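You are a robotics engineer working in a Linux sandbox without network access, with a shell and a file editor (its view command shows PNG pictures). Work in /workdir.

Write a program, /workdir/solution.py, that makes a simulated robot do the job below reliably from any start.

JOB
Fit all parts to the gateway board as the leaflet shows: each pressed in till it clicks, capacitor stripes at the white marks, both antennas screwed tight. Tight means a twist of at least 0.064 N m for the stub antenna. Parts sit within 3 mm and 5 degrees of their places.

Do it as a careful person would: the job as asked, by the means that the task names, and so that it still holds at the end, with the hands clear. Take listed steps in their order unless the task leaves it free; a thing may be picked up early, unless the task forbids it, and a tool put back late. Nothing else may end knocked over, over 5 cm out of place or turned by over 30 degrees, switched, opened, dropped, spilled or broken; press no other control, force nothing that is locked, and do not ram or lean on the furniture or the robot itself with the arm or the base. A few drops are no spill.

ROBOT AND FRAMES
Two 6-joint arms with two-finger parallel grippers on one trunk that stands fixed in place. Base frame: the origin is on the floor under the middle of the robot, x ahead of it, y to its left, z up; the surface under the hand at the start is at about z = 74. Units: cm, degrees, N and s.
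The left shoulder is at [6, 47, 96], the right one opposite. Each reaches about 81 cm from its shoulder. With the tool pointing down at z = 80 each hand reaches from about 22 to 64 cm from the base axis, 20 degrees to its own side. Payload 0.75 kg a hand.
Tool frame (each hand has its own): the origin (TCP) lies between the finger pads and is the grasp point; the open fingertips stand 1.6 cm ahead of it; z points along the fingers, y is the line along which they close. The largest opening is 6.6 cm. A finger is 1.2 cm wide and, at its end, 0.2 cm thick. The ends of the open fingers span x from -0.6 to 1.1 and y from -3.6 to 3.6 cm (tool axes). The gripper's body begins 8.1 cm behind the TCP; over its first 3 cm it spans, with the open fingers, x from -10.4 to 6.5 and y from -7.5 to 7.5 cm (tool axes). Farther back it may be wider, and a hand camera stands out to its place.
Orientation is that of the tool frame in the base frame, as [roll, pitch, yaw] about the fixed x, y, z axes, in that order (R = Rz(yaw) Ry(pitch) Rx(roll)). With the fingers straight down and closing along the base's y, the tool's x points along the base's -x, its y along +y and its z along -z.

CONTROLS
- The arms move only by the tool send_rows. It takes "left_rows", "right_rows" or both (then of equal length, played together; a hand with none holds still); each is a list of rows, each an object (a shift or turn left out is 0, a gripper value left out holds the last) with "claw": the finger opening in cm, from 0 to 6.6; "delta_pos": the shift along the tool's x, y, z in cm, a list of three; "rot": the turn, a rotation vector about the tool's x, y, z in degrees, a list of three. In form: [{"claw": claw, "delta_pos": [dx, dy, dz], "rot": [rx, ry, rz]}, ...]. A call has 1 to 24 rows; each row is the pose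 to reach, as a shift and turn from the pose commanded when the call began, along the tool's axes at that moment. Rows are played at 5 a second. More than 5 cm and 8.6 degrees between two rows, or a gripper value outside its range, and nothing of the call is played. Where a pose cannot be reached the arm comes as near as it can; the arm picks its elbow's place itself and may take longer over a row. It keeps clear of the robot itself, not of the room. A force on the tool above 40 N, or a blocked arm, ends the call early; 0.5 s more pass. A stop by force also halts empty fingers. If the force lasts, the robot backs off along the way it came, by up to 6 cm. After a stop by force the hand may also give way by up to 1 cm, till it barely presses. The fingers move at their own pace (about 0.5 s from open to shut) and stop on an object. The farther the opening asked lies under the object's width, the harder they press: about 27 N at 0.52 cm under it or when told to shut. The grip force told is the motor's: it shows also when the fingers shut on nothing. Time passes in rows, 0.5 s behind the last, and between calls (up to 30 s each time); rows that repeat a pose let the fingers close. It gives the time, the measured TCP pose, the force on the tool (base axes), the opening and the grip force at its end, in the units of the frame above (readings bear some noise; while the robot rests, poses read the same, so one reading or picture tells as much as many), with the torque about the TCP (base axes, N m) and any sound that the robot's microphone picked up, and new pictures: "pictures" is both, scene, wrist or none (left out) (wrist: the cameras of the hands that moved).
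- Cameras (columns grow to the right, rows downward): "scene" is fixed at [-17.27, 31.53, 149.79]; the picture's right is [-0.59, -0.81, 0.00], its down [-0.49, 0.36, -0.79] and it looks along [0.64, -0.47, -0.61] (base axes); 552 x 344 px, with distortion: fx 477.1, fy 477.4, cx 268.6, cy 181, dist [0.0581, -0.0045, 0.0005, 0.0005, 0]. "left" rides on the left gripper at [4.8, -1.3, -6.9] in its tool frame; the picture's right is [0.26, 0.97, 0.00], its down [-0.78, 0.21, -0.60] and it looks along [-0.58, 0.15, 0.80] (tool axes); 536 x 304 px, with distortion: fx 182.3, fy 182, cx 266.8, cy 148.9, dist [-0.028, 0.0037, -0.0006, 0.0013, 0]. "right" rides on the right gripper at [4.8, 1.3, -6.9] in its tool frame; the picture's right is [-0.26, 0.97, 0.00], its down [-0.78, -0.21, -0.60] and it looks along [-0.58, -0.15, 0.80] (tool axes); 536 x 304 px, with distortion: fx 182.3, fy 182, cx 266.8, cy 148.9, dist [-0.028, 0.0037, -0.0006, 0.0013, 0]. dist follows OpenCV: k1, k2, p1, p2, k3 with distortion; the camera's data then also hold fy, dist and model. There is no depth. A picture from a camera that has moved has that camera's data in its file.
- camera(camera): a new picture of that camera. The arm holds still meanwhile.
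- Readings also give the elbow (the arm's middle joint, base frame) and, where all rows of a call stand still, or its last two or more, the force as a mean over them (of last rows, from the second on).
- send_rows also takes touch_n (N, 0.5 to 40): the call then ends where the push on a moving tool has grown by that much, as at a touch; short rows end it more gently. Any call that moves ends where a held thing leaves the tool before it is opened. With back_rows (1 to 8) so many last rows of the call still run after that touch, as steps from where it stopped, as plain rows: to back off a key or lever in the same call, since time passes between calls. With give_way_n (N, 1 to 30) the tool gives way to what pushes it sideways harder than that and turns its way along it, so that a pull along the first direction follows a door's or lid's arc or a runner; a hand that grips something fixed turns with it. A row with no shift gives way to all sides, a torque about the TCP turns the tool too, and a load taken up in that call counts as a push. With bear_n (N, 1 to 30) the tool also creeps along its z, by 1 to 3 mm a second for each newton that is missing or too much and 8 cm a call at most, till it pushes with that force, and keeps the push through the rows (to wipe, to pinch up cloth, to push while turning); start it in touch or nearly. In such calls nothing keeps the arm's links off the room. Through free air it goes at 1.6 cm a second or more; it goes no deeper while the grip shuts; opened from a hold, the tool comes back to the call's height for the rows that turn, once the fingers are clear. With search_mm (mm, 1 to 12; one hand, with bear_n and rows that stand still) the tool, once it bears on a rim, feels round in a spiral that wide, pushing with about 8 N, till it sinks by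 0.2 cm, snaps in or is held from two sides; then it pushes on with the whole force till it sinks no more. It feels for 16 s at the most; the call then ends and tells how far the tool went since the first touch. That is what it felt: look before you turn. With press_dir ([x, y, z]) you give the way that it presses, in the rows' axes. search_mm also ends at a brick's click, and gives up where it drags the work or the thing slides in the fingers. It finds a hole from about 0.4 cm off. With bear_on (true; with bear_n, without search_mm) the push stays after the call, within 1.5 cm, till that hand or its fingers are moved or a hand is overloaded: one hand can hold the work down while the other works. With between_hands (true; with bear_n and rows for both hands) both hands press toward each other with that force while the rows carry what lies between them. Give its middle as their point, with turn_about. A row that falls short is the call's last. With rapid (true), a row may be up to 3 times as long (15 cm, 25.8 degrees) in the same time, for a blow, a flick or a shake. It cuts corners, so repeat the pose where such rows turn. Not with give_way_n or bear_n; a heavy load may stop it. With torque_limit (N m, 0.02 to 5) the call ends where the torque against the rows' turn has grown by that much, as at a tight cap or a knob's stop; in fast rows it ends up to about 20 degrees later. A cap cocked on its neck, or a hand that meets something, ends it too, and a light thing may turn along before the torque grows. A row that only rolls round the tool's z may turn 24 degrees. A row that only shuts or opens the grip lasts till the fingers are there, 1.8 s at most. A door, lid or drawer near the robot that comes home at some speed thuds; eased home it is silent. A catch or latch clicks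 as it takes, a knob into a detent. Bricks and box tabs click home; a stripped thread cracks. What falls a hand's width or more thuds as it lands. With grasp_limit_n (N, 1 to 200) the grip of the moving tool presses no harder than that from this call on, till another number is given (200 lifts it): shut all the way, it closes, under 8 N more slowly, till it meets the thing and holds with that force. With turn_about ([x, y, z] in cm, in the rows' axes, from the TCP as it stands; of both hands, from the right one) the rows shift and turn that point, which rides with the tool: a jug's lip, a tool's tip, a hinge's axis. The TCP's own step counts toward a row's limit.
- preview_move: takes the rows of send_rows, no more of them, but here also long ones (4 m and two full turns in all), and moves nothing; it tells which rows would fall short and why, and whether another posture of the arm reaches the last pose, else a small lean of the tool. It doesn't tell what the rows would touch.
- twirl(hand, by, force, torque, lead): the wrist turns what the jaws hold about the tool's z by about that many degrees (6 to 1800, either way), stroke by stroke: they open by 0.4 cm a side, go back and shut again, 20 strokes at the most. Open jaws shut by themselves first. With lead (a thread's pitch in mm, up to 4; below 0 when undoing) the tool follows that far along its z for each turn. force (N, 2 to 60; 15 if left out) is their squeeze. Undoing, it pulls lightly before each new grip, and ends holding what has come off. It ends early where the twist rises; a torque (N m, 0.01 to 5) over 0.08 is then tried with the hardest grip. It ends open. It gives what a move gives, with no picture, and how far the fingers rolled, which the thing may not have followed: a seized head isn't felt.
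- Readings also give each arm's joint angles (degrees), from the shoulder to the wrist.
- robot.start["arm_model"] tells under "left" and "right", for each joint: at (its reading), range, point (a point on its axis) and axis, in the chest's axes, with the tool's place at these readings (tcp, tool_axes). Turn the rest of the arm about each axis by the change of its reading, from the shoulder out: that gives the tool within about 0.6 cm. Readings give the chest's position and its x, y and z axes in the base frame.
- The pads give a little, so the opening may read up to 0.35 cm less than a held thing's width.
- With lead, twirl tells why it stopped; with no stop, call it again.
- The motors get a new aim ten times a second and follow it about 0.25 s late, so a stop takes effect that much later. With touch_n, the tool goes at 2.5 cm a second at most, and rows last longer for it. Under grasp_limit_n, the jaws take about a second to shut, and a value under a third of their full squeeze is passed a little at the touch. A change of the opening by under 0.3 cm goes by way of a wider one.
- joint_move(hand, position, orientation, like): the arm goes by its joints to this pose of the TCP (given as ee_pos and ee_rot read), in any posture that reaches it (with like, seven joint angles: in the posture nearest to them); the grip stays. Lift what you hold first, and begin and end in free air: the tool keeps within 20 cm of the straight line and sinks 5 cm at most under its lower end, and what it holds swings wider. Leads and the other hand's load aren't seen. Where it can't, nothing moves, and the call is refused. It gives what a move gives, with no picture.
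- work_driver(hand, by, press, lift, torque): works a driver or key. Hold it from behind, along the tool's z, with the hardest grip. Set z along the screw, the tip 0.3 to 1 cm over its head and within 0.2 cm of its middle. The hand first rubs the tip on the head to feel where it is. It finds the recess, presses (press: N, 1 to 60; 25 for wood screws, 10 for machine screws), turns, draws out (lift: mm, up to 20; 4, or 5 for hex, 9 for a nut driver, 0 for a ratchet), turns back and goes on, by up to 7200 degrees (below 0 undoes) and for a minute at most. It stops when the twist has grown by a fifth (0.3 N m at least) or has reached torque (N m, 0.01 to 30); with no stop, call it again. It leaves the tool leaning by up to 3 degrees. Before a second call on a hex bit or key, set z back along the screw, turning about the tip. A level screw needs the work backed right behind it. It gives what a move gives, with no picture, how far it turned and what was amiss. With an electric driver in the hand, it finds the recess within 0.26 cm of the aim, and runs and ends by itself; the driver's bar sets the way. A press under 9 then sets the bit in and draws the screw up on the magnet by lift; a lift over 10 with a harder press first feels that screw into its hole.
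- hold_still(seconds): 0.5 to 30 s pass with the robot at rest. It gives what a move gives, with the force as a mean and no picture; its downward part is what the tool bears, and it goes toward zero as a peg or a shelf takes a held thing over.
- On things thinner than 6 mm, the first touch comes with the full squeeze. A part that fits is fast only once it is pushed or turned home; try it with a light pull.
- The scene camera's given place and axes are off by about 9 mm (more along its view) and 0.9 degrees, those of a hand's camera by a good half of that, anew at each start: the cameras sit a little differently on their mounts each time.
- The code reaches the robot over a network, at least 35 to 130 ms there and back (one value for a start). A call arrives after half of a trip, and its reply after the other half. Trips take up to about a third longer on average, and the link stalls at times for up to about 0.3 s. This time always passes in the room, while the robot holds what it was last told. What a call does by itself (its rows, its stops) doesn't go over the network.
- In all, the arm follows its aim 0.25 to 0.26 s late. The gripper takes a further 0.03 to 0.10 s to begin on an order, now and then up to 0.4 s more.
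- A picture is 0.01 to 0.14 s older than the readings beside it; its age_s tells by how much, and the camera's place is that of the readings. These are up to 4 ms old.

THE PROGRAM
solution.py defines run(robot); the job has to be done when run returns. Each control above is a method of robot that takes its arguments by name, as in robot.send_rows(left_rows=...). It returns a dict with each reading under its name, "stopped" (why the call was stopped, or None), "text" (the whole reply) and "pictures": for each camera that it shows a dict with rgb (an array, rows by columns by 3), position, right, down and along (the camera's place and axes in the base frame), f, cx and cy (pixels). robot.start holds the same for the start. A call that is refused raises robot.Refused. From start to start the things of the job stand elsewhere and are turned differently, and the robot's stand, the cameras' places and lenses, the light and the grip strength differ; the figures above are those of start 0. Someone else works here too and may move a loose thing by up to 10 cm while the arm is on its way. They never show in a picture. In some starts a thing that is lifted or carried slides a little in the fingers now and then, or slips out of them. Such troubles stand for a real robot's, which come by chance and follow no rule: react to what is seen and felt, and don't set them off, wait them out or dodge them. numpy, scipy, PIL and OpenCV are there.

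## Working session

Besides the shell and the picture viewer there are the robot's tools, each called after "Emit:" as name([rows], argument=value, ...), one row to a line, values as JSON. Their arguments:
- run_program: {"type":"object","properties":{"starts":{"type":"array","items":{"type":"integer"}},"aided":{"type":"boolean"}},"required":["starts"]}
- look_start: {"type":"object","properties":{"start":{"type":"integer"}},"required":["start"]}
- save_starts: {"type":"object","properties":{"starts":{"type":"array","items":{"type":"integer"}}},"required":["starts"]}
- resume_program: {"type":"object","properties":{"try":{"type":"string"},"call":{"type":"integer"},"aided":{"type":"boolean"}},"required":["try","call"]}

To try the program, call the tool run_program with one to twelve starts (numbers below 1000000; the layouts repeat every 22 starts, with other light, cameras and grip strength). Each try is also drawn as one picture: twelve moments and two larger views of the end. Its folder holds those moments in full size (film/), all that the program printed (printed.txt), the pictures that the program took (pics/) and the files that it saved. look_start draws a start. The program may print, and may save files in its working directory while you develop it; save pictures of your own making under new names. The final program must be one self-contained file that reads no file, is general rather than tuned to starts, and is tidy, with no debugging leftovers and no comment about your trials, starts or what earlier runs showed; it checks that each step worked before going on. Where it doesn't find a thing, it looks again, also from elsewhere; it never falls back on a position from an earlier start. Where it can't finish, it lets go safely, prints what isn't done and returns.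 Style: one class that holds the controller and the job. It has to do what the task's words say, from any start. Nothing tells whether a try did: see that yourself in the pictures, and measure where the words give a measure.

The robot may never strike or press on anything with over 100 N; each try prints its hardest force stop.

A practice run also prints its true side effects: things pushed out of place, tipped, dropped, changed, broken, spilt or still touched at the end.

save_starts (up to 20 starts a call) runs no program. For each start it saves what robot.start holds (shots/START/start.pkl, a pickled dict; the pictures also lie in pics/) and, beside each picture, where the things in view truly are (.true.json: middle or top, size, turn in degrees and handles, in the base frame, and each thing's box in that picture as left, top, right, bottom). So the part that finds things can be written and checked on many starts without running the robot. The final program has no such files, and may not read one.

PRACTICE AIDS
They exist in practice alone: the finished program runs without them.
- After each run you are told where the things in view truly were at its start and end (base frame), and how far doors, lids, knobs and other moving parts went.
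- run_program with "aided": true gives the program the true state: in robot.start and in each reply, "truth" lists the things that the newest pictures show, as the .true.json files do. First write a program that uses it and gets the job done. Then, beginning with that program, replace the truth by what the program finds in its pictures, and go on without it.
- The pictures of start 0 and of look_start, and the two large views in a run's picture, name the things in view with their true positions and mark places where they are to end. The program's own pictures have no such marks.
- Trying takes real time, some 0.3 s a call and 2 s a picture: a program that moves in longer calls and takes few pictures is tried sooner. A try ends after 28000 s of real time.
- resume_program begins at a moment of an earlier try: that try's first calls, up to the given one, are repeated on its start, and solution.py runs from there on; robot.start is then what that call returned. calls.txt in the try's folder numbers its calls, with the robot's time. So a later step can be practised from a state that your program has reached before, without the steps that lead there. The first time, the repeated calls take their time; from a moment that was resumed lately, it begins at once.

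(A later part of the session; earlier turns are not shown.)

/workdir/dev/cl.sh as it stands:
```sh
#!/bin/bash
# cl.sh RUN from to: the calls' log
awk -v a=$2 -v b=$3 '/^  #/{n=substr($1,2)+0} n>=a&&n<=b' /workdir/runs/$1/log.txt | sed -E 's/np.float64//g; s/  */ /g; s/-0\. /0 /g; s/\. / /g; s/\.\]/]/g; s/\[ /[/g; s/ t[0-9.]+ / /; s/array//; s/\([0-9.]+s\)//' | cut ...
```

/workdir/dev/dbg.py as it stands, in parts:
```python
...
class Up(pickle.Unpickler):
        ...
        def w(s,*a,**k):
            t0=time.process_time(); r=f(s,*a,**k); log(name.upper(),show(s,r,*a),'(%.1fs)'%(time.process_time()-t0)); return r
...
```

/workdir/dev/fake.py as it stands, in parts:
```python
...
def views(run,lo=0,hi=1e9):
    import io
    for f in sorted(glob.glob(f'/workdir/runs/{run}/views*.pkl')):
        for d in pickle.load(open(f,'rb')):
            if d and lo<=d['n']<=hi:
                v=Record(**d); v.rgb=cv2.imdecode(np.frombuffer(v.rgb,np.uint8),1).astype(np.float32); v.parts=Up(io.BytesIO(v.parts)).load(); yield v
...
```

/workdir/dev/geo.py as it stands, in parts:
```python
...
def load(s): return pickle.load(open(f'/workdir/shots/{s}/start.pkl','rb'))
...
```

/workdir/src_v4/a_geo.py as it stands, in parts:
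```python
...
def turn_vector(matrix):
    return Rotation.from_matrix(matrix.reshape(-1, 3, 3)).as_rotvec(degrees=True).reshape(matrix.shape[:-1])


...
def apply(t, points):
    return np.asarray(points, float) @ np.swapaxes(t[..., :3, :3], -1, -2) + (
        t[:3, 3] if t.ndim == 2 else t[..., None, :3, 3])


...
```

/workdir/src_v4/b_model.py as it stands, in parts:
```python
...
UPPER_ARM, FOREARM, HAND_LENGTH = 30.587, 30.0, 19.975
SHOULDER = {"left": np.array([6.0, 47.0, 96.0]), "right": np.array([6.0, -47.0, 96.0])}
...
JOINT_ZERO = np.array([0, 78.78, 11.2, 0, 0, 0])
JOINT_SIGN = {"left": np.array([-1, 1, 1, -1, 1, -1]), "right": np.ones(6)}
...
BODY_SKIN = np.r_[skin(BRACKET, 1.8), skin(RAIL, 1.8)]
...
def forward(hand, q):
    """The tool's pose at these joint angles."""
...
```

```bash
cd /workdir/dev; cat fake.py | head -40; cat > t100.py <<'E'
from fake import *
import glob,re
for f in sorted(glob.glob('/workdir/runs/02[1-6]_*/calls.pkl')):
    C=pickle.load(open(f,'rb')); last=-9
    for i,(n,k,r) in enumerate(C):
        m=[l for l in r['text'].split('\n') if 'out of reach' in l]
        if m:
            h='left' if 'left_rows' in k else 'right'
            q=np.delete(r[h+'_joint angles'],2)*JOINT_SIGN[h]-JOINT_ZERO
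            if i-last>3: print(f.split('/')[-2],i+1,len(k[h+'_rows']),h[0],q.round(0),np.round(r[h+'_ee_pos']),m[0].split('can:')[1][:150])
            last=i
E
python3 t100.py
```

```text
from lib import *
class Up(pickle.Unpickler):
    def persistent_load(s,n): return [k for k in MODELS if k.name==n][0]
def state(run,n):
    s=GatewayAssembler.__new__(GatewayAssembler); vars(s).update(Up(open(f'/workdir/runs/{run}/st/{n}.pkl','rb')).load())
    for a in s.arms.values(): a.in_step=True
    for a in s.arms.values():
        a.trim=np.zeros(6); a.grip_middles=getattr(a,'grip_middles',[0,0]); a.lag=LAG_PRIOR.copy()
    if not hasattr(s,'board'): s.board=s.station
    if not hasattr(s,'setbacks'): s.setbacks=[]
    return s
def views(run,lo=0,hi=1e9):
    import io
    for f in sorted(glob.glob(f'/workdir/runs/{run}/views*.pkl')):
        for d in pickle.load(open(f,'rb')):
            if d and lo<=d['n']<=hi:
                v=Record(**d); v.rgb=cv2.imdecode(np.frombuffer(v.rgb,np.uint8),1).astype(np.float32); v.parts=Up(io.BytesIO(v.parts)).load(); yield v
def full(v):
    v.finger_distance=finger_distance(v.lens,v.rgb.shape,v.mount,round(v.width,1)); v.scenery=scenery_of(v,v.station,v.leaflet); return v
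021_start2 740 2 r [ 29. -10.  25.  22. 115.  32.] [ 44. -19.  80.]  row 1 (row 1: joint 2 at its end (1 is at the shoulder); short by 0.4 cm and 0.0 degrees)
021_start2 805 13 r [ 22. -78. 123.  55.   1.  16.] [ 44. -31.  90.]  row 11 (row 11: the arm can't take that pose from this posture; short by 0.5 cm and 7.0 degrees)
021_start2 818 17 r [  33. -101.  139.  -23.   11.  174.] [ 33. -31.  93.]  row 5 (row 5: joint 6 at its end (1 is at the shoulder); short by 0.8 cm and 4.0 degrees)
021_start5 929 16 r [ 17. -75. 126. -48.   1.  40.] [ 44. -36.  87.]  row 5 (row 5: the arm can't take that pose from this posture; short by 1.8 cm and 6.0 degrees)
021_start5 939 22 r [ 12. -56.   3. -30. 116.  10.] [ 49. -47. 129.]  row 6 (row 6: the arm is stretched; short by 2.4 cm and 6.0 degrees)
021_start5 947 13 r [ 33. -64.   2. -15. 112.  20.] [ 42. -30. 135.]  row 3 (row 3: the arm is stretched; short by 2.1 cm and 3.0 degrees)
021_start5 1015 12 r [  31.  -64.  115. -103.    1.  136.] [ 45. -24.  85.]  row 1 (row 1: the arm can't take that pose from this posture; short by 0.6 cm and 8.0 degrees)
021_start5 1254 17 r [  25.  -57.   96. -112.    0.  -38.] [ 56. -24.  90.]  row 6 (row 6: the arm can't take that pose from this posture; short by 0.5 cm and 7.0 degrees)
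021_start5 1265 9 r [  14.  -69.   78.  175.   12. -164.] [ 64. -32. 121.]  row 6 (row 6: joint 4 at its end (1 is at the shoulder); short by 0.5 cm and 2.0 degrees)
021_start5 1274 15 r [ 36. -76. 106. 175.  82.  59.] [ 42. -19. 126.]  row 7 (row 7: joint 4 at its end (1 is at the shoulder); short by 3.3 cm and 6.0 degrees)
021_start5 1299 18 r [ 39. -34.   4.  60.  99. 103.] [ 37.  -0. 119.]  row 9 (row 9: the arm is stretched; short by 1.1 cm and 3.0 degrees)
021_start5 1315 22 r [ 81. -32.  64. -46.  56. 109.] [26.  5. 81.]  row 21 (row 21: the arm would meet the robot's body; short by 0.8 cm and 0.0 degrees)
021_start5 1322 21 r [ 82. -32.  62. -42.  56. 109.] [24.  6. 81.]  row 20 (row 20: the arm would meet the robot's body; short by 0.3 cm and 0.0 degrees)
021_start5 1331 6 r [ 76. -34.   6.   4.  98.  82.] [ 19.  10. 109.]  row 2 (row 2: the arm is stretched; short by 1.6 cm and 2.0 degrees)
021_start5 1345 21 r [  6. -62. 139.  66.  64.  39.] [ 20. -29.  83.]  row 20 (row 20: the arm would meet the robot's body; short by 0.5 cm and 0.0 degrees)
025_start0 833 7 r [ -31.   -8.   50.   58.  118. -114.] [ 48. -54.  80.]  row 7 (row 7: joint 2 at its end (1 is at the shoulder); short by 0.4 cm and 0.0 degrees)
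025_start12 406 24 r [  11. -107.  148. -162.  -24.   -8.] [ 28. -40.  88.]  row 23 (row 23: the arm would meet the robot's body; short by 0.4 cm and 0.0 degrees)
025_start12 412 13 r [  24.  -70.  120. -146.   -3.   44.] [ 44. -30.  86.]  row 12 (row 12: the arm can't take that pose from this posture; short by 0.5 cm and 5.0 degrees)
025_start12 425 16 r [ 26. -81. 127. -31.   1.  47.] [ 41. -30.  90.]  row 7 (row 7: the arm can't take that pose from this posture; short by 0.2 cm and 3.0 degrees)
025_start12 434 17 r [  59. -147.  149.  120.  -96.  -52.] [ 22. -54. 102.]  row 9 (row 9: the arm would meet the robot's body; short by 1.2 cm and 3.0 degrees)
025_start12 452 13 r [  31.  -68.  131. -175.  -33.   -3.] [ 25. -34.  78.]  row 2 (row 2: joint 4 at its end (1 is at the shoulder); short by 1.6 cm and 6.0 degrees)
026_start1 698 15 r [ 24. -74. 118.  52.   1. -44.] [ 46. -29.  91.]  row 7 (row 7: the arm can't take that pose from this posture; short by 2.5 cm and 7.0 degrees)
026_start1 710 13 r [-106. -138.  108.   87.  124.  -59.] [ 24. -46. 125.]  row 8 (row 8: joint 5 at its end (1 is at the shoulder); short by 0.6 cm and 2.0 degrees)
026_start10 624 16 r [ 43. -80. 130.  33.   1.   2.] [ 33. -22.  88.]  row 2 (row 2: the arm can't take that pose from this posture; short by 1.3 cm and 4.0 degrees)
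026_start10 628 19 r [ 44. -79. 130.  85.   2. -49.] [ 32. -21.  87.]  row 17 (row 17: the arm can't take that pose from this posture; short by 0.3 cm and 1.0 degrees)
026_start10 639 18 r [ 45. -77. 131. 115.   2. -78.] [ 32. -21.  86.]  row 1 (row 1: the arm can't take that pose from this posture; short by 3.3 cm and 7.0 degrees)
026_start10 815 22 r [  3. -67. 112.  36.  -0. -49.] [ 53. -45.  89.]  row 7 (row 7: the arm can't take that pose from this posture; short by 1.3 cm and 2.0 degrees)
026_start10 829 22 r [ 60. -46.   5. 145. -56. -70.] [ 45.   1. 134.]  row 10 (row 10: the arm is stretched; short by 4.2 cm and 5.0 degrees)
026_start10 857 19 r [ -63. -101.  100.  175.  -78.  -19.] [ 18. -73. 107.]  row 6 (row 6: joint 4 at its end (1 is at the shoulder); short by 1.4 cm and 2.0 degrees)
026_start10 872 18 r [-60. -86. 143. 147. -32.  25.] [ 11. -68.  82.]  row 3 (row 3: the arm would meet the robot's body; short by 0.8 cm and 2.0 degrees)
026_start3 228 20 r [-30. -82. 140.  37.  38. 148.] [ 27. -51.  82.]  row 18 (row 18: the arm would meet the robot's body; short by 1.6 cm and 0.0 degrees)
026_start6 235 4 r [ 66. -45. 119. -70.  53. 161.] [ 31. -27.  76.]  row 2 (row 2: the arm would meet the robot's body; short by 0.6 cm and 3.0 degrees)
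026_start6 278 18 r [  45.  -65.  117.  -23.   36. -175.] [ 32. -27.  81.]  row 1 (row 1: joint 6 at its end (1 is at the shoulder); short by 2.2 cm and 3.0 degrees)
```

```bash
cd /workdir/src; sed -n 125,285p b_model.py
```

```text
def hand_skin(mount, width):
    """Points on the hand in the tool's frame, and the room that each should keep beyond the fingertips' own."""
    finger = FINGER_SKIN + width / 2 * EY
    points = np.r_[finger, finger @ MIRROR, BODY_SKIN, apply(mount, CAMERA_SKIN)]
    return points, np.clip(0.07 * (0.5 - points[:, 2]), 0, 0.6)


def placed(body, place):
    """A body at a pose, as an obstacle: its face planes and its bounding box."""
    normals, corners = body.planes[:, :3] @ place[:3, :3].T, apply(place, body.vertices)
    return Record(normals=normals.astype(np.float32), low=corners.min(0), high=corners.max(0),
                  heights=(body.planes[:, 3] - normals @ place[:3, 3]).astype(np.float32), body=body, place=place)


def clearance(tools, points, margins, obstacles, limit=2.0):
    """For each tool pose, the least distance (up to the limit) of the points from the table and the obstacles."""
    tools = tools.astype(np.float32)
    spots = tools[:, :3, :3] @ points.T.astype(np.float32) + tools[:, :3, 3:]
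    room = np.minimum((spots[:, 2] - TABLE_HEIGHT - margins).min(1), limit)
    reach = limit + margins.max()
    low, high = spots.min(2) - reach, spots.max(2) + reach
    for obstacle in obstacles:
        close = np.nonzero((low < obstacle.high).all(1) & (high > obstacle.low).all(1))[0]
        if len(close):
            mine = spots[close]
            near = ((mine > (obstacle.low - reach).astype(np.float32)[:, None])
                    & (mine < (obstacle.high + reach).astype(np.float32)[:, None])).all(1)
            owner, index = np.nonzero(near)
            distance = (obstacle.normals @ mine[owner, :, index].T + obstacle.heights[:, None]).max(0)
            np.minimum.at(room, close[owner], distance - margins[index])
    return room


def forward(hand, q):
    """The tool's pose at these joint angles."""
    upper = about(EZ, q[..., 0]) @ about(EY, q[..., 1])
    fore = upper @ about(EY, q[..., 2])
    wrist = fore @ about(EX, q[..., 3]) @ about(EY, q[..., 4]) @ about(EX, q[..., 5])
    tip = SHOULDER[hand] + UPPER_ARM * upper[..., 0] + FOREARM * fore[..., 0] + HAND_LENGTH * wrist[..., 0]
    return pose(tip, wrist @ TOOL_AXES)


def base_pose(hand, step):
    """The transform that shifts a whole arm and turns it about its shoulder."""
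    return nudged(pose(SHOULDER[hand]), step) @ pose(-SHOULDER[hand])


def wrapped(degrees):
    return (degrees + 180) % 360 - 180


def postures(hand, tool):
    """The two sets of joint angles (wrist bent down, wrist bent up) for a tool pose; NaN beyond reach."""
    wrist = tool[..., :3, 3] - HAND_LENGTH * tool[..., :3, 2] - SHOULDER[hand]
    cosine = ((wrist ** 2).sum(-1) - UPPER_ARM ** 2 - FOREARM ** 2) / (2 * UPPER_ARM * FOREARM)
    elbow = np.arccos(np.where(np.abs(cosine) <= 1, cosine, np.nan))
    lift = (-np.arctan2(wrist[..., 2], np.hypot(wrist[..., 0], wrist[..., 1]))
            - np.arctan2(FOREARM * np.sin(elbow), UPPER_ARM + FOREARM * cosine))
    swing = np.arctan2(wrist[..., 1], wrist[..., 0])
    fore = about(EZ, np.degrees(swing)) @ about(EY, np.degrees(lift + elbow))
    m = np.swapaxes(fore, -1, -2) @ tool[..., :3, :3] @ TOOL_AXES.T
    q = np.degrees(np.stack([swing, lift, elbow, np.arctan2(m[..., 1, 0], -m[..., 2, 0]),
                             np.arccos(np.clip(m[..., 0, 0], -1, 1)), np.arctan2(m[..., 0, 1], m[..., 0, 2])], -1))
    return np.stack([q, wrapped(q * [1, 1, 1, 1, -1, 1] + [0, 0, 0, 180, 0, 180])], -2)


def joints_near(hand, tool, like):
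    """The joint angles for a tool pose that continue the given ones."""
    both = like + wrapped(postures(hand, tool) - like)
    return both[np.argmin(np.abs(both - like).sum(1))]


def joint_room(q):
    """How many degrees the joints keep from their ends and from a straight wrist; negative if unusable."""
    room = np.minimum(np.minimum(q - JOINT_LOW, JOINT_HIGH - q).min(-1), np.abs(q[..., 4]) - 10)
    return np.nan_to_num(room, nan=-90)


def lag_terms(q, direction):
    """Per joint: 1, a measure of the weight's lever on it, and its direction of travel, and the product of these."""
    lift, slope = np.radians([q[1], q[1] + q[2]])
    hand = forward("right", q * [0, 1, 1, 1, 1, 1])[:3, 2]
    fore = np.cos(slope) + 0.3 * hand[0]
    roll = np.radians(q[3])
    lever = [0, 0.65 * np.cos(lift) + 0.55 * fore, fore, -hand[1] * np.cos(slope),
             hand[0] * np.cos(roll) + hand[1] * np.sin(roll) * np.sin(slope), 0]
    return np.stack([np.ones(6), lever, direction, np.abs(lever) * direction], 1)


def fingers_at(tool, width):
    return [(body, tool @ pose(side * width / 2 * EY)) for body, side in FINGERS]


# ---------------------------------------------------------------- the station
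# Its frame: origin in the middle of the board's surface, x away from the robot, y to the left.

TABLE_LEVEL, TRAY_LEVEL = -2.6, -2.12
BOARD = block(17.0, 28.0, (-0.16, 0))
CARRIER = [block(18.4, 29.4, (TABLE_LEVEL, -0.02)), block(19.0, 32.0, (TABLE_LEVEL, -2.0))]
TRAYS = [block((-7.62, 10.62), y, (TABLE_LEVEL, TRAY_LEVEL)) for y in ((18.1, 44.9), (-44.9, -18.1))]
# The trays' pockets: middle, extent in x and y, height.
POCKETS = [block((x - a / 2, x + a / 2), (y - b / 2, y + b / 2), (TRAY_LEVEL, TRAY_LEVEL + h)) for x, y, a, b, h in (
    (7.5, -21.3, 2.4, 1.0, 0.75), (7.5, -28.1, 2.2, 1.1, 0.65), (1.5, -21.3, 1.6, 3.0, 1.0),
    (1.5, -34.9, 1.75, 4.5, 1.0), (1.5, -41.7, 1.1, 3.75, 0.85), (-4.5, -21.3, 2.2, 1.1, 0.65),
    (-4.5, -41.7, 2.5, 1.9, 0.85), (7.5, 28.1, 1.75, 3.8, 1.0), (1.5, 28.1, 1.1, 3.75, 0.85),
    (1.5, 21.3, 2.5, 1.9, 0.85), (-4.5, 28.1, 2.4, 1.0, 0.75), (-4.5, 41.7, 2.5, 1.9, 0.85))]
WALLS = [block((46, 60), 200, (TABLE_LEVEL, 90)), block(200, (-80, -64), (TABLE_LEVEL, 90))]
# The leaflet's easel, in a frame at the middle of its foot.
LEAFLET = solid([(x, y, z) for x, z in ((0, 0), (15.4, 25.2), (22, 0)) for y in (-21.05, 21.05)])
LEAFLET_MARGIN = solid([(x, y, z) for x, z in ((-0.3, 0), (15, 25.2), (23, 0)) for y in (-22.5, 22.5)])
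# Printed frames round the sockets: x from, x to, y from, y to.
PRINTED_FRAMES = (
    (5.256, 6.631, 11.203, 12.593), (4.226, 7.243, 4.048, 7.869), (4.317, 7.133, -0.625, 2.212),
    (4.411, 7.040, -7.672, -2.636), (5.229, 6.607, -12.594, -11.190), (-1.719, 1.739, 10.570, 13.063),
    (-1.720, 1.738, 7.194, 9.685), (-1.374, 1.377, 1.494, 6.052), (-1.376, 1.374, -3.870, 0.686),
    (-1.086, 1.075, -8.625, -4.854), (-1.085, 1.072, -13.191, -9.401), (-6.796, -4.625, 10.096, 12.946),
    (-6.801, -4.624, 5.646, 9.262), (-6.795, -4.625, 0.511, 4.864), (-6.696, -4.338, -2.183, -0.990),
    (-6.698, -4.349, -4.736, -3.568), (-6.851, -4.198, -7.935, -5.941), (-6.850, -4.201, -10.496, -8.518),
    (-6.853, -4.197, -13.079, -11.090))
# Sockets: middle, extent in x and y, height.
SOCKETS = {
    "SH1": ((5.75, 5.97), (2.45, 3.2), 0.6), "SH2": ((5.75, 0.79), (2.27, 2.27), 0.6),
    "SH3": ((5.75, -5.16), (2.06, 4.41), 0.6), "U1": ((0, 3.8), (0.6, 4.0), 1.0), "U2": ((0, -1.6), (0.6, 4.0), 1.0),
    "F1": ((-5.57, -1.6), (2.15, 0.8), 0.85), "F2": ((-5.57, -4.2), (2.15, 0.8), 0.85),
    "J1": ((-5.79, 11.6), (1.32, 2.57), 1.0), "J2": ((-5.79, 7.5), (1.32, 3.34), 1.0),
    "J3": ((-5.79, 2.7), (1.32, 4.1), 1.0), "K1": ((-5.57, -7.0), (2.35, 1.55), 1.0),
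    "K2": ((-5.57, -9.6), (2.35, 1.55), 1.0), "K3": ((-5.57, -12.2), (2.35, 1.55), 1.0),
    "C1": ((0, 11.9), (1.4, 0.4), 0.05), "C2": ((0, 8.5), (1.4, 0.4), 0.05),
    "M1": ((0, -6.8), (0.85, 3.5), 0.9), "M2": ((0, -11.37), (0.85, 3.5), 0.9),
    "ANT1": ((5.93, 11.9), (1.0, 1.0), 1.2), "ANT2": ((5.93, -11.9), (1.0, 1.0), 1.2)}
FIXTURES = [block((x - a / 2, x + a / 2), (y - b / 2, y + b / 2), (0, h)) for (x, y), (a, b), h in SOCKETS.values()]
# The plugs' headers have a wall at the back, of this height.
HEADER_WALL = 1.6
FIXTURES += [block((x + 0.5, x + a / 2), (y - b / 2 + 0.1, y + b / 2 - 0.1), (0, HEADER_WALL))
             for (x, y), (a, b), _ in map(SOCKETS.get, ("J1", "J2", "J3"))]
CHIPS = [block(2.0, (y - 1.0, y + 1.0), (0, 0.3)) for (_, y), _, _ in map(SOCKETS.get, ("U1", "U2"))]
BOARD_SPACE = block(18.4, 29.4, (0, 1.5))
HEADERS = block((-6.5, -5.1), (0.6, 12.9), (0, HEADER_WALL))


def frame_lines(x0, x1, y0, y1):
    corners = np.array([(x0, y0, 0), (x1, y0, 0), (x1, y1, 0), (x0, y1, 0)])
    return np.stack([corners, np.roll(corners, -1, 0)], 1)


PRINT_POINTS = along_lines(np.concatenate([frame_lines(*f) for f in PRINTED_FRAMES]), 0.4)
RIM_POINTS = along_lines(frame_lines(-8.5, 8.5, -14, 14), 0.6)


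def grid(xs, ys, z):
    return np.array([(x, y, z) for x in xs for y in ys], float)


def tray_rims(eye):
    """Points on the trays' top edges that stand out against the mat from this point, and their directions."""
    lines = []
    for tray in TRAYS:
        (x0, y0, _), (x1, y1, _) = tray.vertices.min(0), tray.vertices.max(0)
        side_seen = np.array([eye[1] < y0, eye[0] > x1, eye[1] > y1, eye[0] < x0])
        lines.append(frame_lines(x0, x1, y0, y1)[~side_seen] + TRAY_LEVEL * EZ)
    return along_lines(np.concatenate(lines), 1.0)
```

```bash
cd /workdir/dev; cat > t101.py <<'E'
from fake import *
import glob,re
R=[]
for f in sorted(glob.glob('/workdir/runs/02[1-6]_*/calls.pkl')):
    C=pickle.load(open(f,'rb')); neg=0
    for i,(n,k,r) in enumerate(C):
        if n=='camera': continue
        h=k.get('hand') or ('left' if 'left_rows' in k else 'right')
        q=np.delete(r[h+'_joint angles'],2)*JOINT_SIGN[h]-JOINT_ZERO
        neg+=q[4]<0
        T=forward(h,q); w=T[:3,3]-HAND_LENGTH*T[:3,2]
        b=apply(T,BODY_SKIN); d=np.linalg.norm((b-SHOULDER[h])[:,:2],axis=1); j=d.argmin()
        body="robot's body" in r['text']
        R.append((w[0]-18.5+0.7*(w[2]-85),d.min(),b[j,2],body,w[0],w[2],q[2],f.split('/')[-2],i+1))
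    print(f.split('/')[-2],neg,end='; ')
print()
for key in (0,1):
    print('key',key); seen={}
    for r in sorted(R,key=lambda r:r[key])[:400]:
        kk=(r[7],r[8]//8,r[3])
        if kk in seen: continue
        seen[kk]=1
        print(np.round(r[:3],1),r[3],np.round(r[4:7]),r[7:])
        if len(seen)>16: break
E
python3 t101.py
```

```text
021_start0 34; 021_start12 17; 021_start2 79; 021_start5 30; 025_start0 23; 025_start12 103; 025_start2 84; 025_start5 5; 026_start1 134; 026_start10 309; 026_start11 43; 026_start3 5; 026_start4 77; 026_start6 64; 026_start7 73; 026_start8 46; 
key 0
[ -7.8  36.5 122.6] True [-16. 123.  92.] ('026_start10', 830)
[ -5.6  20.8 107. ] False [-11. 119. 105.] ('026_start10', 853)
[-1.2  8.2 92.1] True [ 11.  94. 155.] ('025_start12', 443)
[  0.6  16.4 110.3] False [ -5. 119. 114.] ('026_start10', 846)
[ 1.1 26.1 79.3] False [ 26.  76. 116.] ('026_start1', 714)
[ 1.4 46.3 82.4] False [17. 90. 66.] ('026_start1', 261)
[  1.4   5.9 104. ] True [  2. 110. 140.] ('026_start10', 861)
[ 1.4 39.5 82.2] False [17. 90. 78.] ('026_start1', 274)
[ 1.5 21.  85.2] False [ 17.  90. 129.] ('025_start12', 789)
[ 2.  22.3 81.5] False [ 18.  89. 119.] ('026_start6', 236)
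[ 2.1 22.3 81.5] True [ 18.  89. 119.] ('026_start6', 235)
[ 2.2 46.2 87.6] False [12. 97. 62.] ('021_start5', 1324)
[ 2.2 17.7 81.9] False [ 17.  90. 137.] ('026_start7', 575)
[ 2.2 17.6 81.9] False [ 17.  90. 137.] ('026_start7', 576)
[ 2.2 39.  84.6] False [16. 92. 81.] ('026_start1', 271)
[ 2.3 23.8 84.1] False [ 17.  90. 117.] ('021_start5', 1032)
[ 2.3 46.  87.7] True [13. 97. 63.] ('021_start5', 1317)
key 1
[ 21.9   3.2 119.6] False [ 16. 120. 127.] ('021_start2', 820)
[  8.4   3.9 102.4] True [  8. 112. 149.] ('025_start12', 436)
[ 19.    4.8 131.6] False [  5. 131. 108.] ('026_start1', 711)
[ 18.6   4.8 130.8] False [  5. 131. 110.] ('026_start1', 712)
[  1.4   5.9 104. ] True [  2. 110. 140.] ('026_start10', 861)
[  2.4   6.3 102.7] False [  4. 109. 139.] ('026_start10', 860)
[15.4  6.9 93.3] True [ 20. 106. 148.] ('025_start12', 406)
[ 8.4  7.7 95.5] False [ 12. 107. 157.] ('025_start12', 440)
[ 11.1   7.8 100. ] False [ 12. 110. 151.] ('025_start12', 437)
[ 8.   7.8 92.2] True [ 15. 101. 143.] ('026_start10', 873)
[15.7  7.9 92.3] False [ 21. 104. 147.] ('025_start12', 360)
[15.8  8.  92.2] False [ 21. 104. 147.] ('025_start12', 315)
[-1.2  8.2 92. ] True [ 11.  94. 155.] ('025_start12', 444)
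[15.9  9.  92.4] True [ 23. 101. 140.] ('026_start3', 228)
[16.  10.7 89.6] False [ 26.  97. 140.] ('021_start0', 1387)
[21.4 11.4 95.2] False [ 25. 106. 137.] ('021_start5', 1338)
[13.5 11.9 91.2] True [ 26.  94. 141.] ('021_start5', 1346)
```

```bash
cd /workdir/dev; ./cl.sh 026_start1 365 512 150 | grep -v "line_up\|hop" | cut -c1-150 | awk 'NR<60 || NR>95'
```

```text
 #365 lift/let_go r [-5.19 -7.07 6.46] z [-0.37 0 -0.93] F [-2 -1 -6] w 2.92 0.1 
CHECKPOINT 365 relay [62.1 -6.6 75.7] up[0 0 1] m0.90 cpu 101
 #366 travel/look_from r [11.89 21.89 3.51] z [0.29 0.51 -0.81] F [-18 -10 2] w 2.92 0.2 
 #367 rest/look_from r [11.88 21.88 3.51] z [0.29 0.51 -0.81] F [1 1 -2] w 6.54 0.0 
 #368 travel/look_from r [10.75 18.59 8.4 ] z [0.29 0.51 -0.81] F [-8 -3 1] w 6.54 0.1 
 #369 travel/look_from r [13.76 20.06 2.99] z [0.3 0.51 -0.81] F [-16 -10 3] w 6.54 0.1 
PERCEIVE relay [62.2 -6.5 75.6] up[0 0.01 1 ] m1.00 ex 
CHECKPOINT 369 relay [62.2 -6.5 75.6] up[0 0.01 1 ] m1.00 ex cpu 102
PLAN relay [62.2 -6.5 75.6] up[0 0.01 1 ] m1.00 ex -> right K2 more0 slant 40>40 w2.40+1.4 tip[0 0.36 1.62] y[-1 0 0] camup -0.6>-0.6 
 #370 travel/go_over r [13.96 23.34 3.12] z [0.56 0.34 -0.75] F [1 -2 3] w 6.54 0.1 
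 #371 rest/pick r [13.92 23.32 3.02] z [0.56 0.34 -0.75] F [13 9 -3] w 3.75 0.0 
 #372 creep/pick r [14.02 23.4 1.23] z [0.56 0.33 -0.76] F [-14 -10 4] w 3.75 0.0 
 #374 creep/pick r [14.11 23.45 0.31] z [0.56 0.33 -0.76] F [-15 -12 4] w 3.75 0.1 
 #375 rest/pick r [14.1 23.46 0.36] z [0.56 0.33 -0.76] F [1 0 -0] w 2.24 26.5 
 #376 lift/pick r* [14.44 23.71 0.76] rv [0.4 -0.5 -58.6] F [16 12 -7] w 2.24 26.1 
REFIT 1 [-0.1 0 0.02 0 0.15 0 ] 
 #377 travel/go_over r* [-5.41 -9.85 2.12] rv [0.1 0 -0.2] F [2 -1 4] w 2.24 26.8 
REFIT 1 [0 0 0 0 0 0] 
SIGHT_SOCKET seat [-5.64 -9.57 0.2 ] fix [-0.02 0.03 0.02] part-seat [0.23 -0.28 1.93 0.19 0.03 -0.07] 
 #378 creep/insert r* [-5.55 -9.65 1.37] rv [0.1 0 -0.4] F [4 -1 4] w 2.24 26.1 
REFIT 1 [0 0 0 0 0 0] 
SIGHT_SOCKET seat [-5.63 -9.57 0.21] fix [-0.01 0.03 0.03] part-seat [0.07 -0.08 1.16 0.21 0.17 -0.26] 
 #380 dip/touch_down r* [-5.55 -9.62 1.06] rv [0.2 -0.2 -0.3] F [-1 -1 8] w 2.24 26.3 
 #381 bear/feel_in r* [-5.57 -9.62 1.06] rv [0.3 -0.1 -0.3] F [5 -2 8] w 2.24 26.0 
 #382 bear/feel_in r* [-5.61 -9.62 1.04] rv [0.7 -0.1 -0.9] F [0 0 11] w 2.24 26.5 
 #383 bear/feel_in r* [-5.58 -9.64 1.02] rv [1.1 0.1 -1.4] F [3 -2 16] w 2.24 26.4 
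 #389 dip/touch_down r* [-5.69 -9.54 1.07] rv [1.6 -0.2 -1 ] F [-1 0 8] w 2.24 26.3 
 #390 bear/feel_in r* [-5.67 -9.53 1.06] rv [1.7 -0.2 -1.2] F [1 -1 11] w 2.24 26.1 
 #391 bear/feel_in r* [-5.65 -9.51 1.05] rv [2 -0.3 -1.5] F [-1 -2 15] w 2.24 26.7 
 #392 bear/feel_in r* [-5.61 -9.48 1.06] rv [2.3 -0.3 -1.9] F [3 -3 18] w 2.24 26.3 
 #396 dip/touch_down r* [-5.55 -9.54 1.08] rv [2.8 -0.7 -1.1] F [-7 2 10] w 2.24 26.3 
 #397 bear/feel_in r* [-5.57 -9.53 1.08] rv [2.9 -0.6 -1.2] F [0 1 8] w 2.24 26.3 
 #398 bear/feel_in r* [-5.58 -9.53 1.07] rv [3.2 -0.3 -1.7] F [4 -1 12] w 2.24 26.5 
 #399 bear/feel_in r* [-5.59 -9.54 1.07] rv [3.6 0 -2.3] F [1 -1 19] w 2.24 26.5 
 #405 dip/touch_down r* [-5.71 -9.63 1.03] rv [1 -0.3 -0.7] F [-7 1 10] w 2.24 26.3 
 #406 bear/feel_in r* [-5.7 -9.62 1.04] rv [1.1 -0.3 -0.8] F [1 0 8] w 2.24 26.2 
 #407 bear/feel_in r* [-5.71 -9.64 1.03] rv [1.5 -0.1 -1.2] F [5 -2 13] w 2.24 26.5 
 #408 bear/feel_in r* [-5.67 -9.64 1.02] rv [2.1 0 -1.7] F [2 -3 21] w 2.24 26.3 
FEEL_IN relay False off [-0.04 -0.08 0.81 2.25 0.2 -1.61] depth 0.82 
 #409 lift/insert r* [-5.74 -9.7 2.13] rv [2.1 0.1 -1.5] F [1 0 -6] w 2.24 26.0 
REFIT 1 [0 0 0 0 0 -0] 
SIGHT_SOCKET seat [-5.62 -9.58 0.2 ] fix [0 0.02 0.02] part-seat [-0.13 -0.12 1.93 2.17 0.31 -1.34] 
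 #410 creep/insert r* [-5.49 -9.68 1.43] rv [0.1 -0.3 -0.4] F [-8 0 3] w 2.24 26.3 
REFIT 1 [0 0 0 0 0 -0] 
SIGHT_SOCKET seat [-5.61 -9.56 0.21] fix [0.01 0.04 0.03] part-seat [0.12 -0.12 1.22 0.13 -0.02 -0.31] 
 #414 dip/touch_down r* [-5.55 -9.56 1.04] rv [0.9 0.2 -0.7] F [-7 0 10] w 2.24 26.2 
 #415 bear/feel_in r* [-5.55 -9.55 1.05] rv [0.9 0.5 -1.2] F [3 -1 8] w 2.24 26.4 
 #416 bear/feel_in r* [-5.55 -9.53 1.05] rv [1.4 0.9 -1.9] F [-1 -1 14] w 2.24 26.7 
 #417 bear/feel_in r* [-5.56 -9.52 1.03] rv [1.6 1.3 -2.4] F [1 0 20] w 2.24 26.2 
 #423 dip/touch_down r* [-5.61 -9.57 1.06] rv [2 0.2 -0.5] F [-6 0 9] w 2.24 26.1 
 #424 bear/feel_in r* [-5.62 -9.56 1.06] rv [2.3 0.2 -0.5] F [2 0 8] w 2.24 26.1 
 #425 bear/feel_in r* [-5.62 -9.57 1.05] rv [2.8 0.2 -0.9] F [3 -1 16] w 2.24 26.1 
 #426 bear/feel_in r* [-5.59 -9.59 1.04] rv [3.3 0.2 -1.2] F [2 -2 20] w 2.24 26.2 
 #432 dip/touch_down r* [-5.64 -9.55 1.06] rv [0.4 0 0.1] F [-5 0 11] w 2.24 26.5 
 #433 bear/feel_in r* [-5.64 -9.54 1.06] rv [0.6 0.1 0 ] F [0 0 10] w 2.24 26.3 
 #434 bear/feel_in r* [-5.63 -9.54 1.05] rv [1 0.1 -0.1] F [5 -1 12] w 2.24 26.5 
 #435 bear/feel_in r* [-5.64 -9.53 1.05] rv [1.5 0.2 -0.5] F [1 1 17] w 2.24 26.5 
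 #441 dip/touch_down r* [-5.52 -9.58 1.06] rv [2.4 0 -0.5] F [-6 0 8] w 2.24 26.3 
 #442 bear/feel_in r* [-5.57 -9.58 1.06] rv [2.6 0.4 -0.8] F [-4 2 10] w 2.24 25.8 
 #491 rest/pick r [-15.52 -0.36 2.94] z [0 0 -1] F [-1 0 -4] w 3.77 0.0 
 #492 creep/pick r [-15.38 -0.18 1.34] z [0.01 0 -1 ] F [-3 -3 4] w 3.77 0.1 
 #493 creep/pick r [-15.48 -0.16 0.24] z [0.01 0.01 -1 ] F [1 2 3] w 3.77 0.1 
 #495 rest/pick r [-15.38 -0.22 0.26] z [0.01 0 -1 ] F [-3 -1 -0] w 2.27 26.4 
 #496 lift/pick r* [-15.69 -0.11 0.41] rv [0.9 -0.1 -100.4] F [-1 0 -6] w 2.24 26.4 
REFIT 1 [0 0 0.01 0 -0.01 0 ] 
 #497 travel/go_over r* [-5.59 -9.56 2.22] rv [0 -0.3 0.3] F [2 1 3] w 2.24 25.7 
REFIT 1 [0 0 0 0 0 -0] 
SIGHT_SOCKET seat [-5.66 -9.55 0.16] fix [-0.04 0.05 -0.02] part-seat [0.07 0 2.06 0.03 -0.19 0.23] 
 #498 creep/insert r* [-5.89 -9.69 1.27] rv [0.1 0.8 -0.3] F [-8 -2 2] w 2.24 26.1 
REFIT 1 [0 0 0 0 0 0] 
SIGHT_SOCKET seat [-5.67 -9.55 0.23] fix [-0.05 0.05 0.05] part-seat [-0.22 -0.14 1.04 -0.01 0.68 -0.33] 
 #502 dip/touch_down r* [-5.66 -9.46 0.87] rv [0.6 0.5 0.2] F [-7 0 5] w 2.24 25.8 
 #503 bear/feel_in r* [-5.65 -9.45 0.82] rv [0.7 0.4 0.2] F [6 2 7] w 2.24 26.1 
 #504 bear/feel_in r* [-5.66 -9.43 0.68] rv [0.7 0.4 0.1] F [0 0 11] w 2.24 26.2 
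FEEL_IN relay True off [0.01 0.12 0.45 0.58 0.27 0.08] depth 0.82 
 #505 creep/press_home r* [-5.6 -9.48 0.57] rv [0.8 0.6 -0.1] F [-10 -2 11] w 2.24 25.5 
 #506 bear/press_home r* [-5.58 -9.47 0.55] rv [1.1 0.6 -0.1] F [5 1 12] w 2.24 25.8 
 #507 bear/press_home r* [-5.63 -9.47 0.42] rv [1.1 0.7 -0.1] F [5 1 12] w 2.24 26.0 
 #508 bear/press_home r* [-5.64 -9.47 0.15] rv [1.1 0.8 -0.1] F [4 -1 15] w 2.24 26.2 heard: snap
 #509 bear/press_home r* [-5.63 -9.47 0.15] rv [1.1 0.8 -0.2] F [3 1 7] w 2.24 26.1 
PRESS_HOME relay True off [0.03 0.08 -0.08 1 0.66 -0.2 ] 
 #510 let_go/insert r [-5.64 -9.14 3.08] z [-0.01 0.02 -1 ] F [-2 -1 0] w 3.75 0.0 
 #511 lift/let_go r [-5.56 -9.13 6.63] z [-0.01 0.02 -1 ] F [-1 1 -6] w 3.75 0.1 
CHECKPOINT 511 relay [46.7 -47.5 75 ] up[0.2 -0.98 0.09] m0.70 lean cpu 107
 #512 travel/look_from r [0.47 -18.58 3.11] z [-0.2 0 -0.98] F [2 1 4] w 3.75 0.1 
```

```bash
cd /workdir/dev; cat t85.py; ./cl.sh 026_start4 484 634 150 | grep -v "line_up\|hop\|bear/feel" | cut -c1-150
```

```text
# held-part tiles: t85.py RUN:lo-hi ...  (model drawn in red)
from fake import *
import sys
T=[]
for a in sys.argv[1:]:
    run,r=a.split(':'); lo,hi=map(int,r.split('-'))
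    V=list(views(run,lo,hi+40))
    for v,nx in zip(V,V[1:]):
        h=[p for p in v.parts if p.state=='held']
        if not h or v.n>hi: continue
        p=([p for p in nx.parts if p.state=='held'] or h)[0]; L=inverse(v.mount)@p.in_hand; c=project(v.lens,middle_of(p.kind,L)).astype(int); o=np.maximum(c-55,0)
        t=big(v.rgb[o[1]:o[1]+110,o[0]:o[0]+110],2)
        for b in p.kind.bulk: wire(t,v.lens,L,b,2,o=o)
        cv2.putText(t,'%d'%v.n,(1,11),0,.42,(255,255,0),1); T.append(t)
show(T[:12],6)
 #484 let_go/insert r [-5.73 -6.58 2.65] z [-0.01 0 -1 ] F [2 0 4] w 3.75 0.0 
 #485 lift/let_go r [-5.72 -6.52 6.16] z [-0.01 0 -1 ] F [0 0 -6] w 3.75 0.1 
CHECKPOINT 485 relay [56.5 -49.7 76.2] up[0 -0.01 1 ] m0.98 cpu 120
 #486 travel/look_from r [1.66 -20.04 4.58] z [0.2 0 -0.98] F [-10 0 2] w 3.75 0.1 
 #487 rest/look_from r [1.75 -19.95 4.6 ] z [0.21 0 -0.98] F [4 0 -2] w 6.56 0.1 
 #488 travel/look_from r [3.01 -17.39 4.14] z [0 -0.59 -0.81] F [2 2 3] w 6.56 0.0 
PERCEIVE relay [56.5 -49.9 76.3] up[0 0 1] m1.02 ex; capacitor [52.4 -46.5 75.1] up[-0.24 0.97 0 ] m0.69 ex; purple radio card [72.1 -23.4 74.6] up[-1
CHECKPOINT 488 relay [56.5 -49.9 76.3] up[0 0 1] m1.02 ex cpu 122
PLAN relay [56.5 -49.9 76.3] up[0 0 1] m1.02 ex -> right K2 more0 slant 0>0 w2.40+1.4 tip[0 0 1.38] y[1 0 0] camup -0.0>0.0 
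 #489 travel/go_over r [3.32 -20.19 3.51] z [0 0 -1] F [3 -1 3] w 6.56 0.0 
 #490 rest/pick r [3.15 -20.18 3.49] z [-0.01 0 -1 ] F [-6 0 -1] w 3.74 0.0 
 #491 creep/pick r [3.21 -20.08 1.87] z [-0.01 0.01 -1 ] F [0 0 3] w 3.74 0.1 
 #493 creep/pick r [3.33 -20.1 0.98] z [0 0.01 -1 ] F [2 0 4] w 3.74 0.0 
 #494 rest/pick r [3.36 -20.05 1.07] z [0 0.01 -1 ] F [1 0 -0] w 2.26 28.3 
 #495 lift/pick r* [3.64 -20.32 1.12] rv [0.2 0.4 -136 ] F [-1 1 -6] w 2.26 27.9 
REFIT 1 [0 0 0.02 0 -0.08 0 ] 
 #496 travel/go_over r* [-0.98 -14.45 8.62] rv [0.2 -0.2 108.3] F [14 1 -3] w 2.26 28.1 
 #497 travel/go_over r* [-5.58 -9.74 2.26] rv [-0.2 0.2 -0.2] F [3 0 3] w 2.26 27.9 
REFIT 1 [0 0 0 0 0 0] 
SIGHT_SOCKET seat [-5.62 -9.58 0.27] fix [0 0.02 0.09] part-seat [0.05 -0.16 1.99 -0.17 -0.12 -0.06] 
 #498 creep/insert r* [-5.62 -9.56 1.48] rv [0.2 0.5 0.1] F [-3 0 2] w 2.26 28.0 
REFIT 1 [0 0 0 0 0 -0] 
SIGHT_SOCKET seat [-5.61 -9.57 0.23] fix [0.01 0.03 0.05] part-seat [0 0.01 1.26 0.22 0.14 0.18] 
 #502 dip/touch_down r* [-5.45 -9.52 1.15] rv [0.4 0.2 0.1] F [-6 -1 7] w 2.26 28.0 
 #509 dip/touch_down r* [-5.64 -9.61 1.15] rv [0.1 0.4 -0.1] F [-7 -3 8] w 2.26 27.8 
 #518 dip/touch_down r* [-5.62 -9.54 1.13] rv [0.8 0.3 0 ] F [-6 -1 8] w 2.26 27.9 
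 #524 dip/touch_down r* [-5.62 -9.51 1.14] rv [1.1 0.1 -0.3] F [-4 0 8] w 2.26 28.0 
FEEL_IN relay False off [0 0.03 0.87 1.02 -0.33 -0.06] depth 0.82 
 #528 lift/insert r* [-5.58 -9.51 2.27] rv [1 -0.1 -0.1] F [-1 -1 -6] w 2.27 28.0 
REFIT 1 [0 0 0 0 0 -0] 
SIGHT_SOCKET seat [-5.61 -9.58 0.24] fix [0.01 0.02 0.06] part-seat [0.04 0.07 2.03 1.03 -0.33 0 ] 
 #529 creep/insert r* [-5.64 -9.69 1.42] rv [0.1 0.2 -0.1] F [-2 -2 2] w 2.27 27.9 
REFIT 1 [0 0 0 0 0 -0] 
SIGHT_SOCKET seat [-5.63 -9.57 0.25] fix [-0.01 0.03 0.07] part-seat [-0.01 -0.12 1.17 0.01 -0.06 -0.06] 
 #533 dip/touch_down r* [-5.58 -9.58 1.14] rv [0.3 0.2 0 ] F [-6 -1 8] w 2.27 28.0 
 #540 dip/touch_down r* [-5.69 -9.58 1.15] rv [0.2 0.2 -0.1] F [-1 -1 8] w 2.27 27.5 
 #548 dip/touch_down r* [-5.49 -9.44 1.16] rv [1 -0.5 -0.1] F [-2 -1 7] w 2.27 27.6 
 #557 dip/touch_down r* [-5.57 -9.56 1.13] rv [0.9 -0.4 0.1] F [-3 0 8] w 2.27 27.8 
 #566 dip/touch_down r* [-5.79 -9.46 1.13] rv [1.2 0 -0.2] F [-7 -2 9] w 2.27 27.4 
 #576 dip/touch_down r* [-5.51 -9.66 1.14] rv [0.5 0.6 0 ] F [-8 -1 8] w 2.27 27.9 
 #584 dip/touch_down r* [-5.68 -9.9 0.97] rv [0.1 1 -0.4] F [-3 -1 4] w 2.27 28.1 
 #594 dip/touch_down r* [-5.63 -9.55 1.12] rv [0.7 0.4 -0.4] F [-6 -1 6] w 2.27 27.2 
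FEEL_IN relay False off [-0.03 0.01 0.83 0.2 -0.05 -0.08] depth 0.82 
 #598 lift/insert r* [-5.64 -9.59 2.32] rv [0.2 -0.2 -0.1] F [-1 -1 -5] w 2.27 27.1 
TROUBLE the relay does not go into K2
 #599 rest/recover r* [-5.79 -9.63 2.36] rv [0.1 0.2 -0.1] F [-4 0 -1] w 2.27 27.5 
 #600 lift/recover r* [-5.84 -9.62 4.86] rv [0.2 0.1 -0.1] F [-1 1 -5] w 2.27 27.5 
 #601 travel/go_over r* [-17.38 3.61 -1.35] rv [-0.1 0.1 -0.7] F [1 1 3] w 2.27 28.0 
REFIT 1 [0 0 0 0 0 0] 
 #602 creep/lay_down r* [-17.16 3.75 -2.55] rv [0.1 -0.3 -0.5] F [-1 -1 5] w 2.27 27.5 
 #603 rest/let_go r [-17.28 3.35 0.36] z [0 0 -1] F [1 0 -3] w 3.76 0.1 
 #604 lift/let_go r [-17.36 3.41 3.95] z [0 0 -1] F [-1 0 -6] w 3.76 0.0 
CHECKPOINT 604 relay [35.6 -26 75.7] up[0 0 1] m1.02 cpu 125
 #605 travel/look_from r [-17.41 3.84 4.25] z [0.18 -0.11 -0.98] F [0 -1 3] w 3.76 0.0 
 #606 rest/look_from r [-17.47 3.8 4.23] z [0.18 -0.11 -0.98] F [0 0 -2] w 6.59 0.0 
 #607 travel/look_from r [-18.91 4.29 8.47] z [0.19 -0.05 -0.98] F [5 6 -4] w 6.59 0.0 
 #608 travel/look_from r [-18.9 4.24 4.07] z [0.21 0 -0.98] F [2 1 4] w 6.59 0.1 
PERCEIVE relay [35.6 -26.4 75.7] up[0 -0.01 1 ] m1.04 ex 
CHECKPOINT 608 relay [35.6 -26.4 75.7] up[0 -0.01 1 ] m1.04 ex cpu 125
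PLAN relay [35.6 -26.4 75.7] up[0 -0.01 1 ] m1.04 ex -> right K2 more0 slant 0>0 w2.40+1.4 tip[0 0 1.38] y[-1 0 0] camup 0.0>0.0 
 #609 travel/go_over r [-18 3.32 5.34] z [0.09 -0.02 -1 ] F [-6 -4 1] w 6.59 0.1 
 #610 travel/go_over r [-17.24 2.88 2.87] z [0 0.01 -1 ] F [1 1 4] w 6.59 0.1 
 #611 rest/pick r [-17.31 2.84 2.88] z [0 0.01 -1 ] F [-3 1 -1] w 3.82 0.1 
 #612 creep/pick r [-17.19 2.87 1.33] z [0 0 -1] F [-3 -4 3] w 3.82 0.0 
 #614 creep/pick r [-17.08 2.95 0.43] z [0 0 -1] F [0 -1 4] w 3.82 0.1 
 #617 rest/pick r [-17.23 2.9 0.43] z [0 0 -1] F [0 0 0] w 2.29 27.4 
 #618 lift/pick r* [-17.26 3.3 0.46] rv [0.3 0.4 176.2] F [0 0 -6] w 2.29 27.0 
REFIT 1 [-0.05 0 0.06 0 -0.35 0 ] 
 #619 travel/go_over r* [-10.87 -2.83 8.41] rv [0 -0.6 -84.2] F [-10 -4 -1] w 2.29 26.8 
 #620 travel/go_over r* [-5.72 -9.59 2.22] rv [0 -0.2 -0.2] F [1 0 3] w 2.29 26.5 
REFIT 1 [0 0 0 0 0 0] 
SIGHT_SOCKET seat [-5.63 -9.63 0.16] fix [-0.01 -0.03 -0.02] part-seat [-0.09 0.04 2.06 -0.09 -0.22 -0.23] 
 #621 creep/insert r* [-5.81 -9.69 1.3 ] rv [-0.2 0.3 0.1] F [-6 -2 3] w 2.29 27.5 
REFIT 1 [0 0 0 0 0 -0] 
SIGHT_SOCKET seat [-5.62 -9.64 0.17] fix [0 -0.04 -0.01] part-seat [-0.19 -0.05 1.14 -0.4 0.29 0.09] 
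 #625 dip/touch_down r* [-5.65 -9.57 0.99] rv [-0.2 0.1 0.1] F [-7 -1 8] w 2.29 27.3 
FEEL_IN relay True off [-0.01 0.05 0.38 -0.41 -0.11 -0.14] depth 0.82 
 #629 creep/press_home r* [-5.61 -9.59 0.54] rv [-0.2 -0.1 -0.4] F [-9 -1 10] w 2.28 26.5 
 #630 bear/press_home r* [-5.61 -9.58 0.54] rv [-0.1 -0.1 -0.5] F [-1 0 11] w 2.28 26.5 
 #631 bear/press_home r* [-5.65 -9.57 0.3 ] rv [-0.1 0 -0.6] F [-1 0 12] w 2.28 26.4 
 #632 bear/press_home r* [-5.64 -9.58 0.1 ] rv [-0.1 0 -0.6] F [4 0 18] w 2.28 26.5 heard: snap
 #633 bear/press_home r* [-5.63 -9.58 0.11] rv [-0.1 0 -0.6] F [3 0 9] w 2.28 26.5 
PRESS_HOME relay True off [-0.01 0.06 -0.06 -0.23 0.01 -0.56] 
 #634 let_go/insert r [-5.81 -9.24 2.88] z [-0.01 -0.01 -1 ] F [2 1 5] w 3.75 0.0 
```

```bash
cd /workdir/dev; cat t70.py; python3 - <<'E'
from fake import *
v=list(views('026_start4',485,500))[-1]
for i,t in enumerate(v.truth): print(i,str(t)[:200])
print(turn_vector(v.station[:3,:3]))
E
python3 t85.py 026_start4:495-499 026_start4:618-622 026_start1:376-379 026_start1:496-499
```

```text
from fake import *
import sys
# changes in the truth over a run: t70.py RUN index,...
idx=[int(x) for x in sys.argv[2].split(',')]; last=None
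names=None
for v in views(sys.argv[1],*[int(x) for x in sys.argv[3:5]]):
    T=v.truth or []
    row=[(t['name'].split()[0][:5],t['centre'],round(t['yaw']),t.get('tilt',0)) for t in T if any(k in t['name'] for k in KEYS)] if False else None
    want=[t for t in T if t['name'] in [ ['medium shield can','small shield can','long shield can','three-way terminal plug','four-way terminal plug','five-way terminal plug','plug-in relay','capacitor','blade fuse','heat sink','radio card'][i] for i in idx]]
    row={ (t['name'],j):(t['centre'],round(t['yaw']),t.get('tilt',0)) for j,t in enumerate(want) for j in [sum(u['name']==t['name'] for u in want[:j])]}
    last=last or {}
    ch={k:x for k,x in row.items() if last.get(k)!=x}
    if ch: print(v.n,v.tag.split('/')[1],' '.join(f"{k[0][:5]}{k[1]} {x[0]} {x[1]} t{x[2]}" for k,x in ch.items()))
    last.update(row)
0 {'name': 'medium shield can', 'centre': [58.8, -24.0, 77.2], 'size': [3.7, 2.9, 1.2], 'yaw': -90.0, 'tilt': 0, 'foot_top_z': [76.6, 77.8]}
1 {'name': 'small shield can', 'centre': [58.8, -29.2, 77.2], 'size': [2.7, 2.7, 1.2], 'yaw': -89.0, 'tilt': 0, 'foot_top_z': [76.6, 77.8]}
2 {'name': 'long shield can', 'centre': [58.8, -35.2, 77.2], 'size': [4.9, 2.5, 1.2], 'yaw': -91.0, 'tilt': 0, 'foot_top_z': [76.6, 77.8]}
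3 {'name': 'heat sink', 'centre': [53.0, -31.6, 77.9], 'size': [4.4, 2.6, 2.0], 'yaw': 90.0, 'tilt': 0, 'foot_top_z': [76.9, 78.9]}
4 {'name': 'blade fuse', 'centre': [47.4, -31.6, 77.8], 'size': [0.6, 1.9, 1.9], 'yaw': 90.0, 'tilt': 0, 'foot_top_z': [76.8, 78.8]}
5 {'name': 'blade fuse', 'centre': [47.3, -34.2, 77.8], 'size': [0.6, 1.9, 1.9], 'yaw': -90.0, 'tilt': 0, 'foot_top_z': [76.8, 78.7]}
6 {'name': 'three-way terminal plug', 'centre': [46.9, -18.4, 78.0], 'size': [2.3, 1.4, 2.5], 'yaw': -90.0, 'tilt': 1, 'foot_top_z': [76.7, 79.2]}
7 {'name': 'four-way terminal plug', 'centre': [46.9, -22.5, 78.0], 'size': [3.0, 1.4, 2.5], 'yaw': -91.0, 'tilt': 1, 'foot_top_z': [76.7, 79.3]}
8 {'name': 'five-way terminal plug', 'centre': [46.9, -27.3, 77.9], 'size': [3.8, 1.4, 2.5], 'yaw': -89.0, 'tilt': 1, 'foot_top_z': [76.7, 79.2]}
9 {'name': 'plug-in relay', 'centre': [47.4, -37.0, 78.5], 'size': [1.6, 2.4, 3.4], 'yaw': -90.0, 'tilt': 0, 'foot_top_z': [76.8, 80.2]}
10 {'name': 'plug-in relay', 'centre': [47.4, -39.8, 79.8], 'size': [1.6, 2.4, 3.4], 'yaw': 91.0, 'tilt': 8, 'foot_top_z': [78.0, 81.6]}
11 {'name': 'plug-in relay', 'centre': [37.5, -33.5, 75.7], 'size': [1.6, 2.4, 3.4], 'yaw': -165.0, 'tilt': 0, 'foot_top_z': [74.0, 77.4]}
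12 {'name': 'capacitor', 'centre': [61.4, -51.3, 76.5], 'size': [2.2, 2.2, 3.6], 'yaw': -94.0, 'tilt': 0, 'foot_top_z': [74.7, 78.2]}
13 {'name': 'capacitor', 'centre': [53.0, -46.9, 75.1], 'size': [2.2, 2.2, 3.6], 'yaw': 92.0, 'tilt': 90, 'foot_top_z': [73.7, 76.4]}
14 {'name': 'radio card', 'centre': [37.8, -63.1, 74.6], 'size': [3.4, 1.2, 3.5], 'yaw': -25.0, 'tilt': 90, 'foot_top_z': [74.0, 75.2]}
15 {'name': 'radio card', 'centre': [72.2, -24.2, 74.6], 'size': [3.4, 1.2, 3.5], 'yaw': -70.0, 'tilt': 90, 'foot_top_z': [74.0, 75.2]}
[0.    0.    0.566]
```

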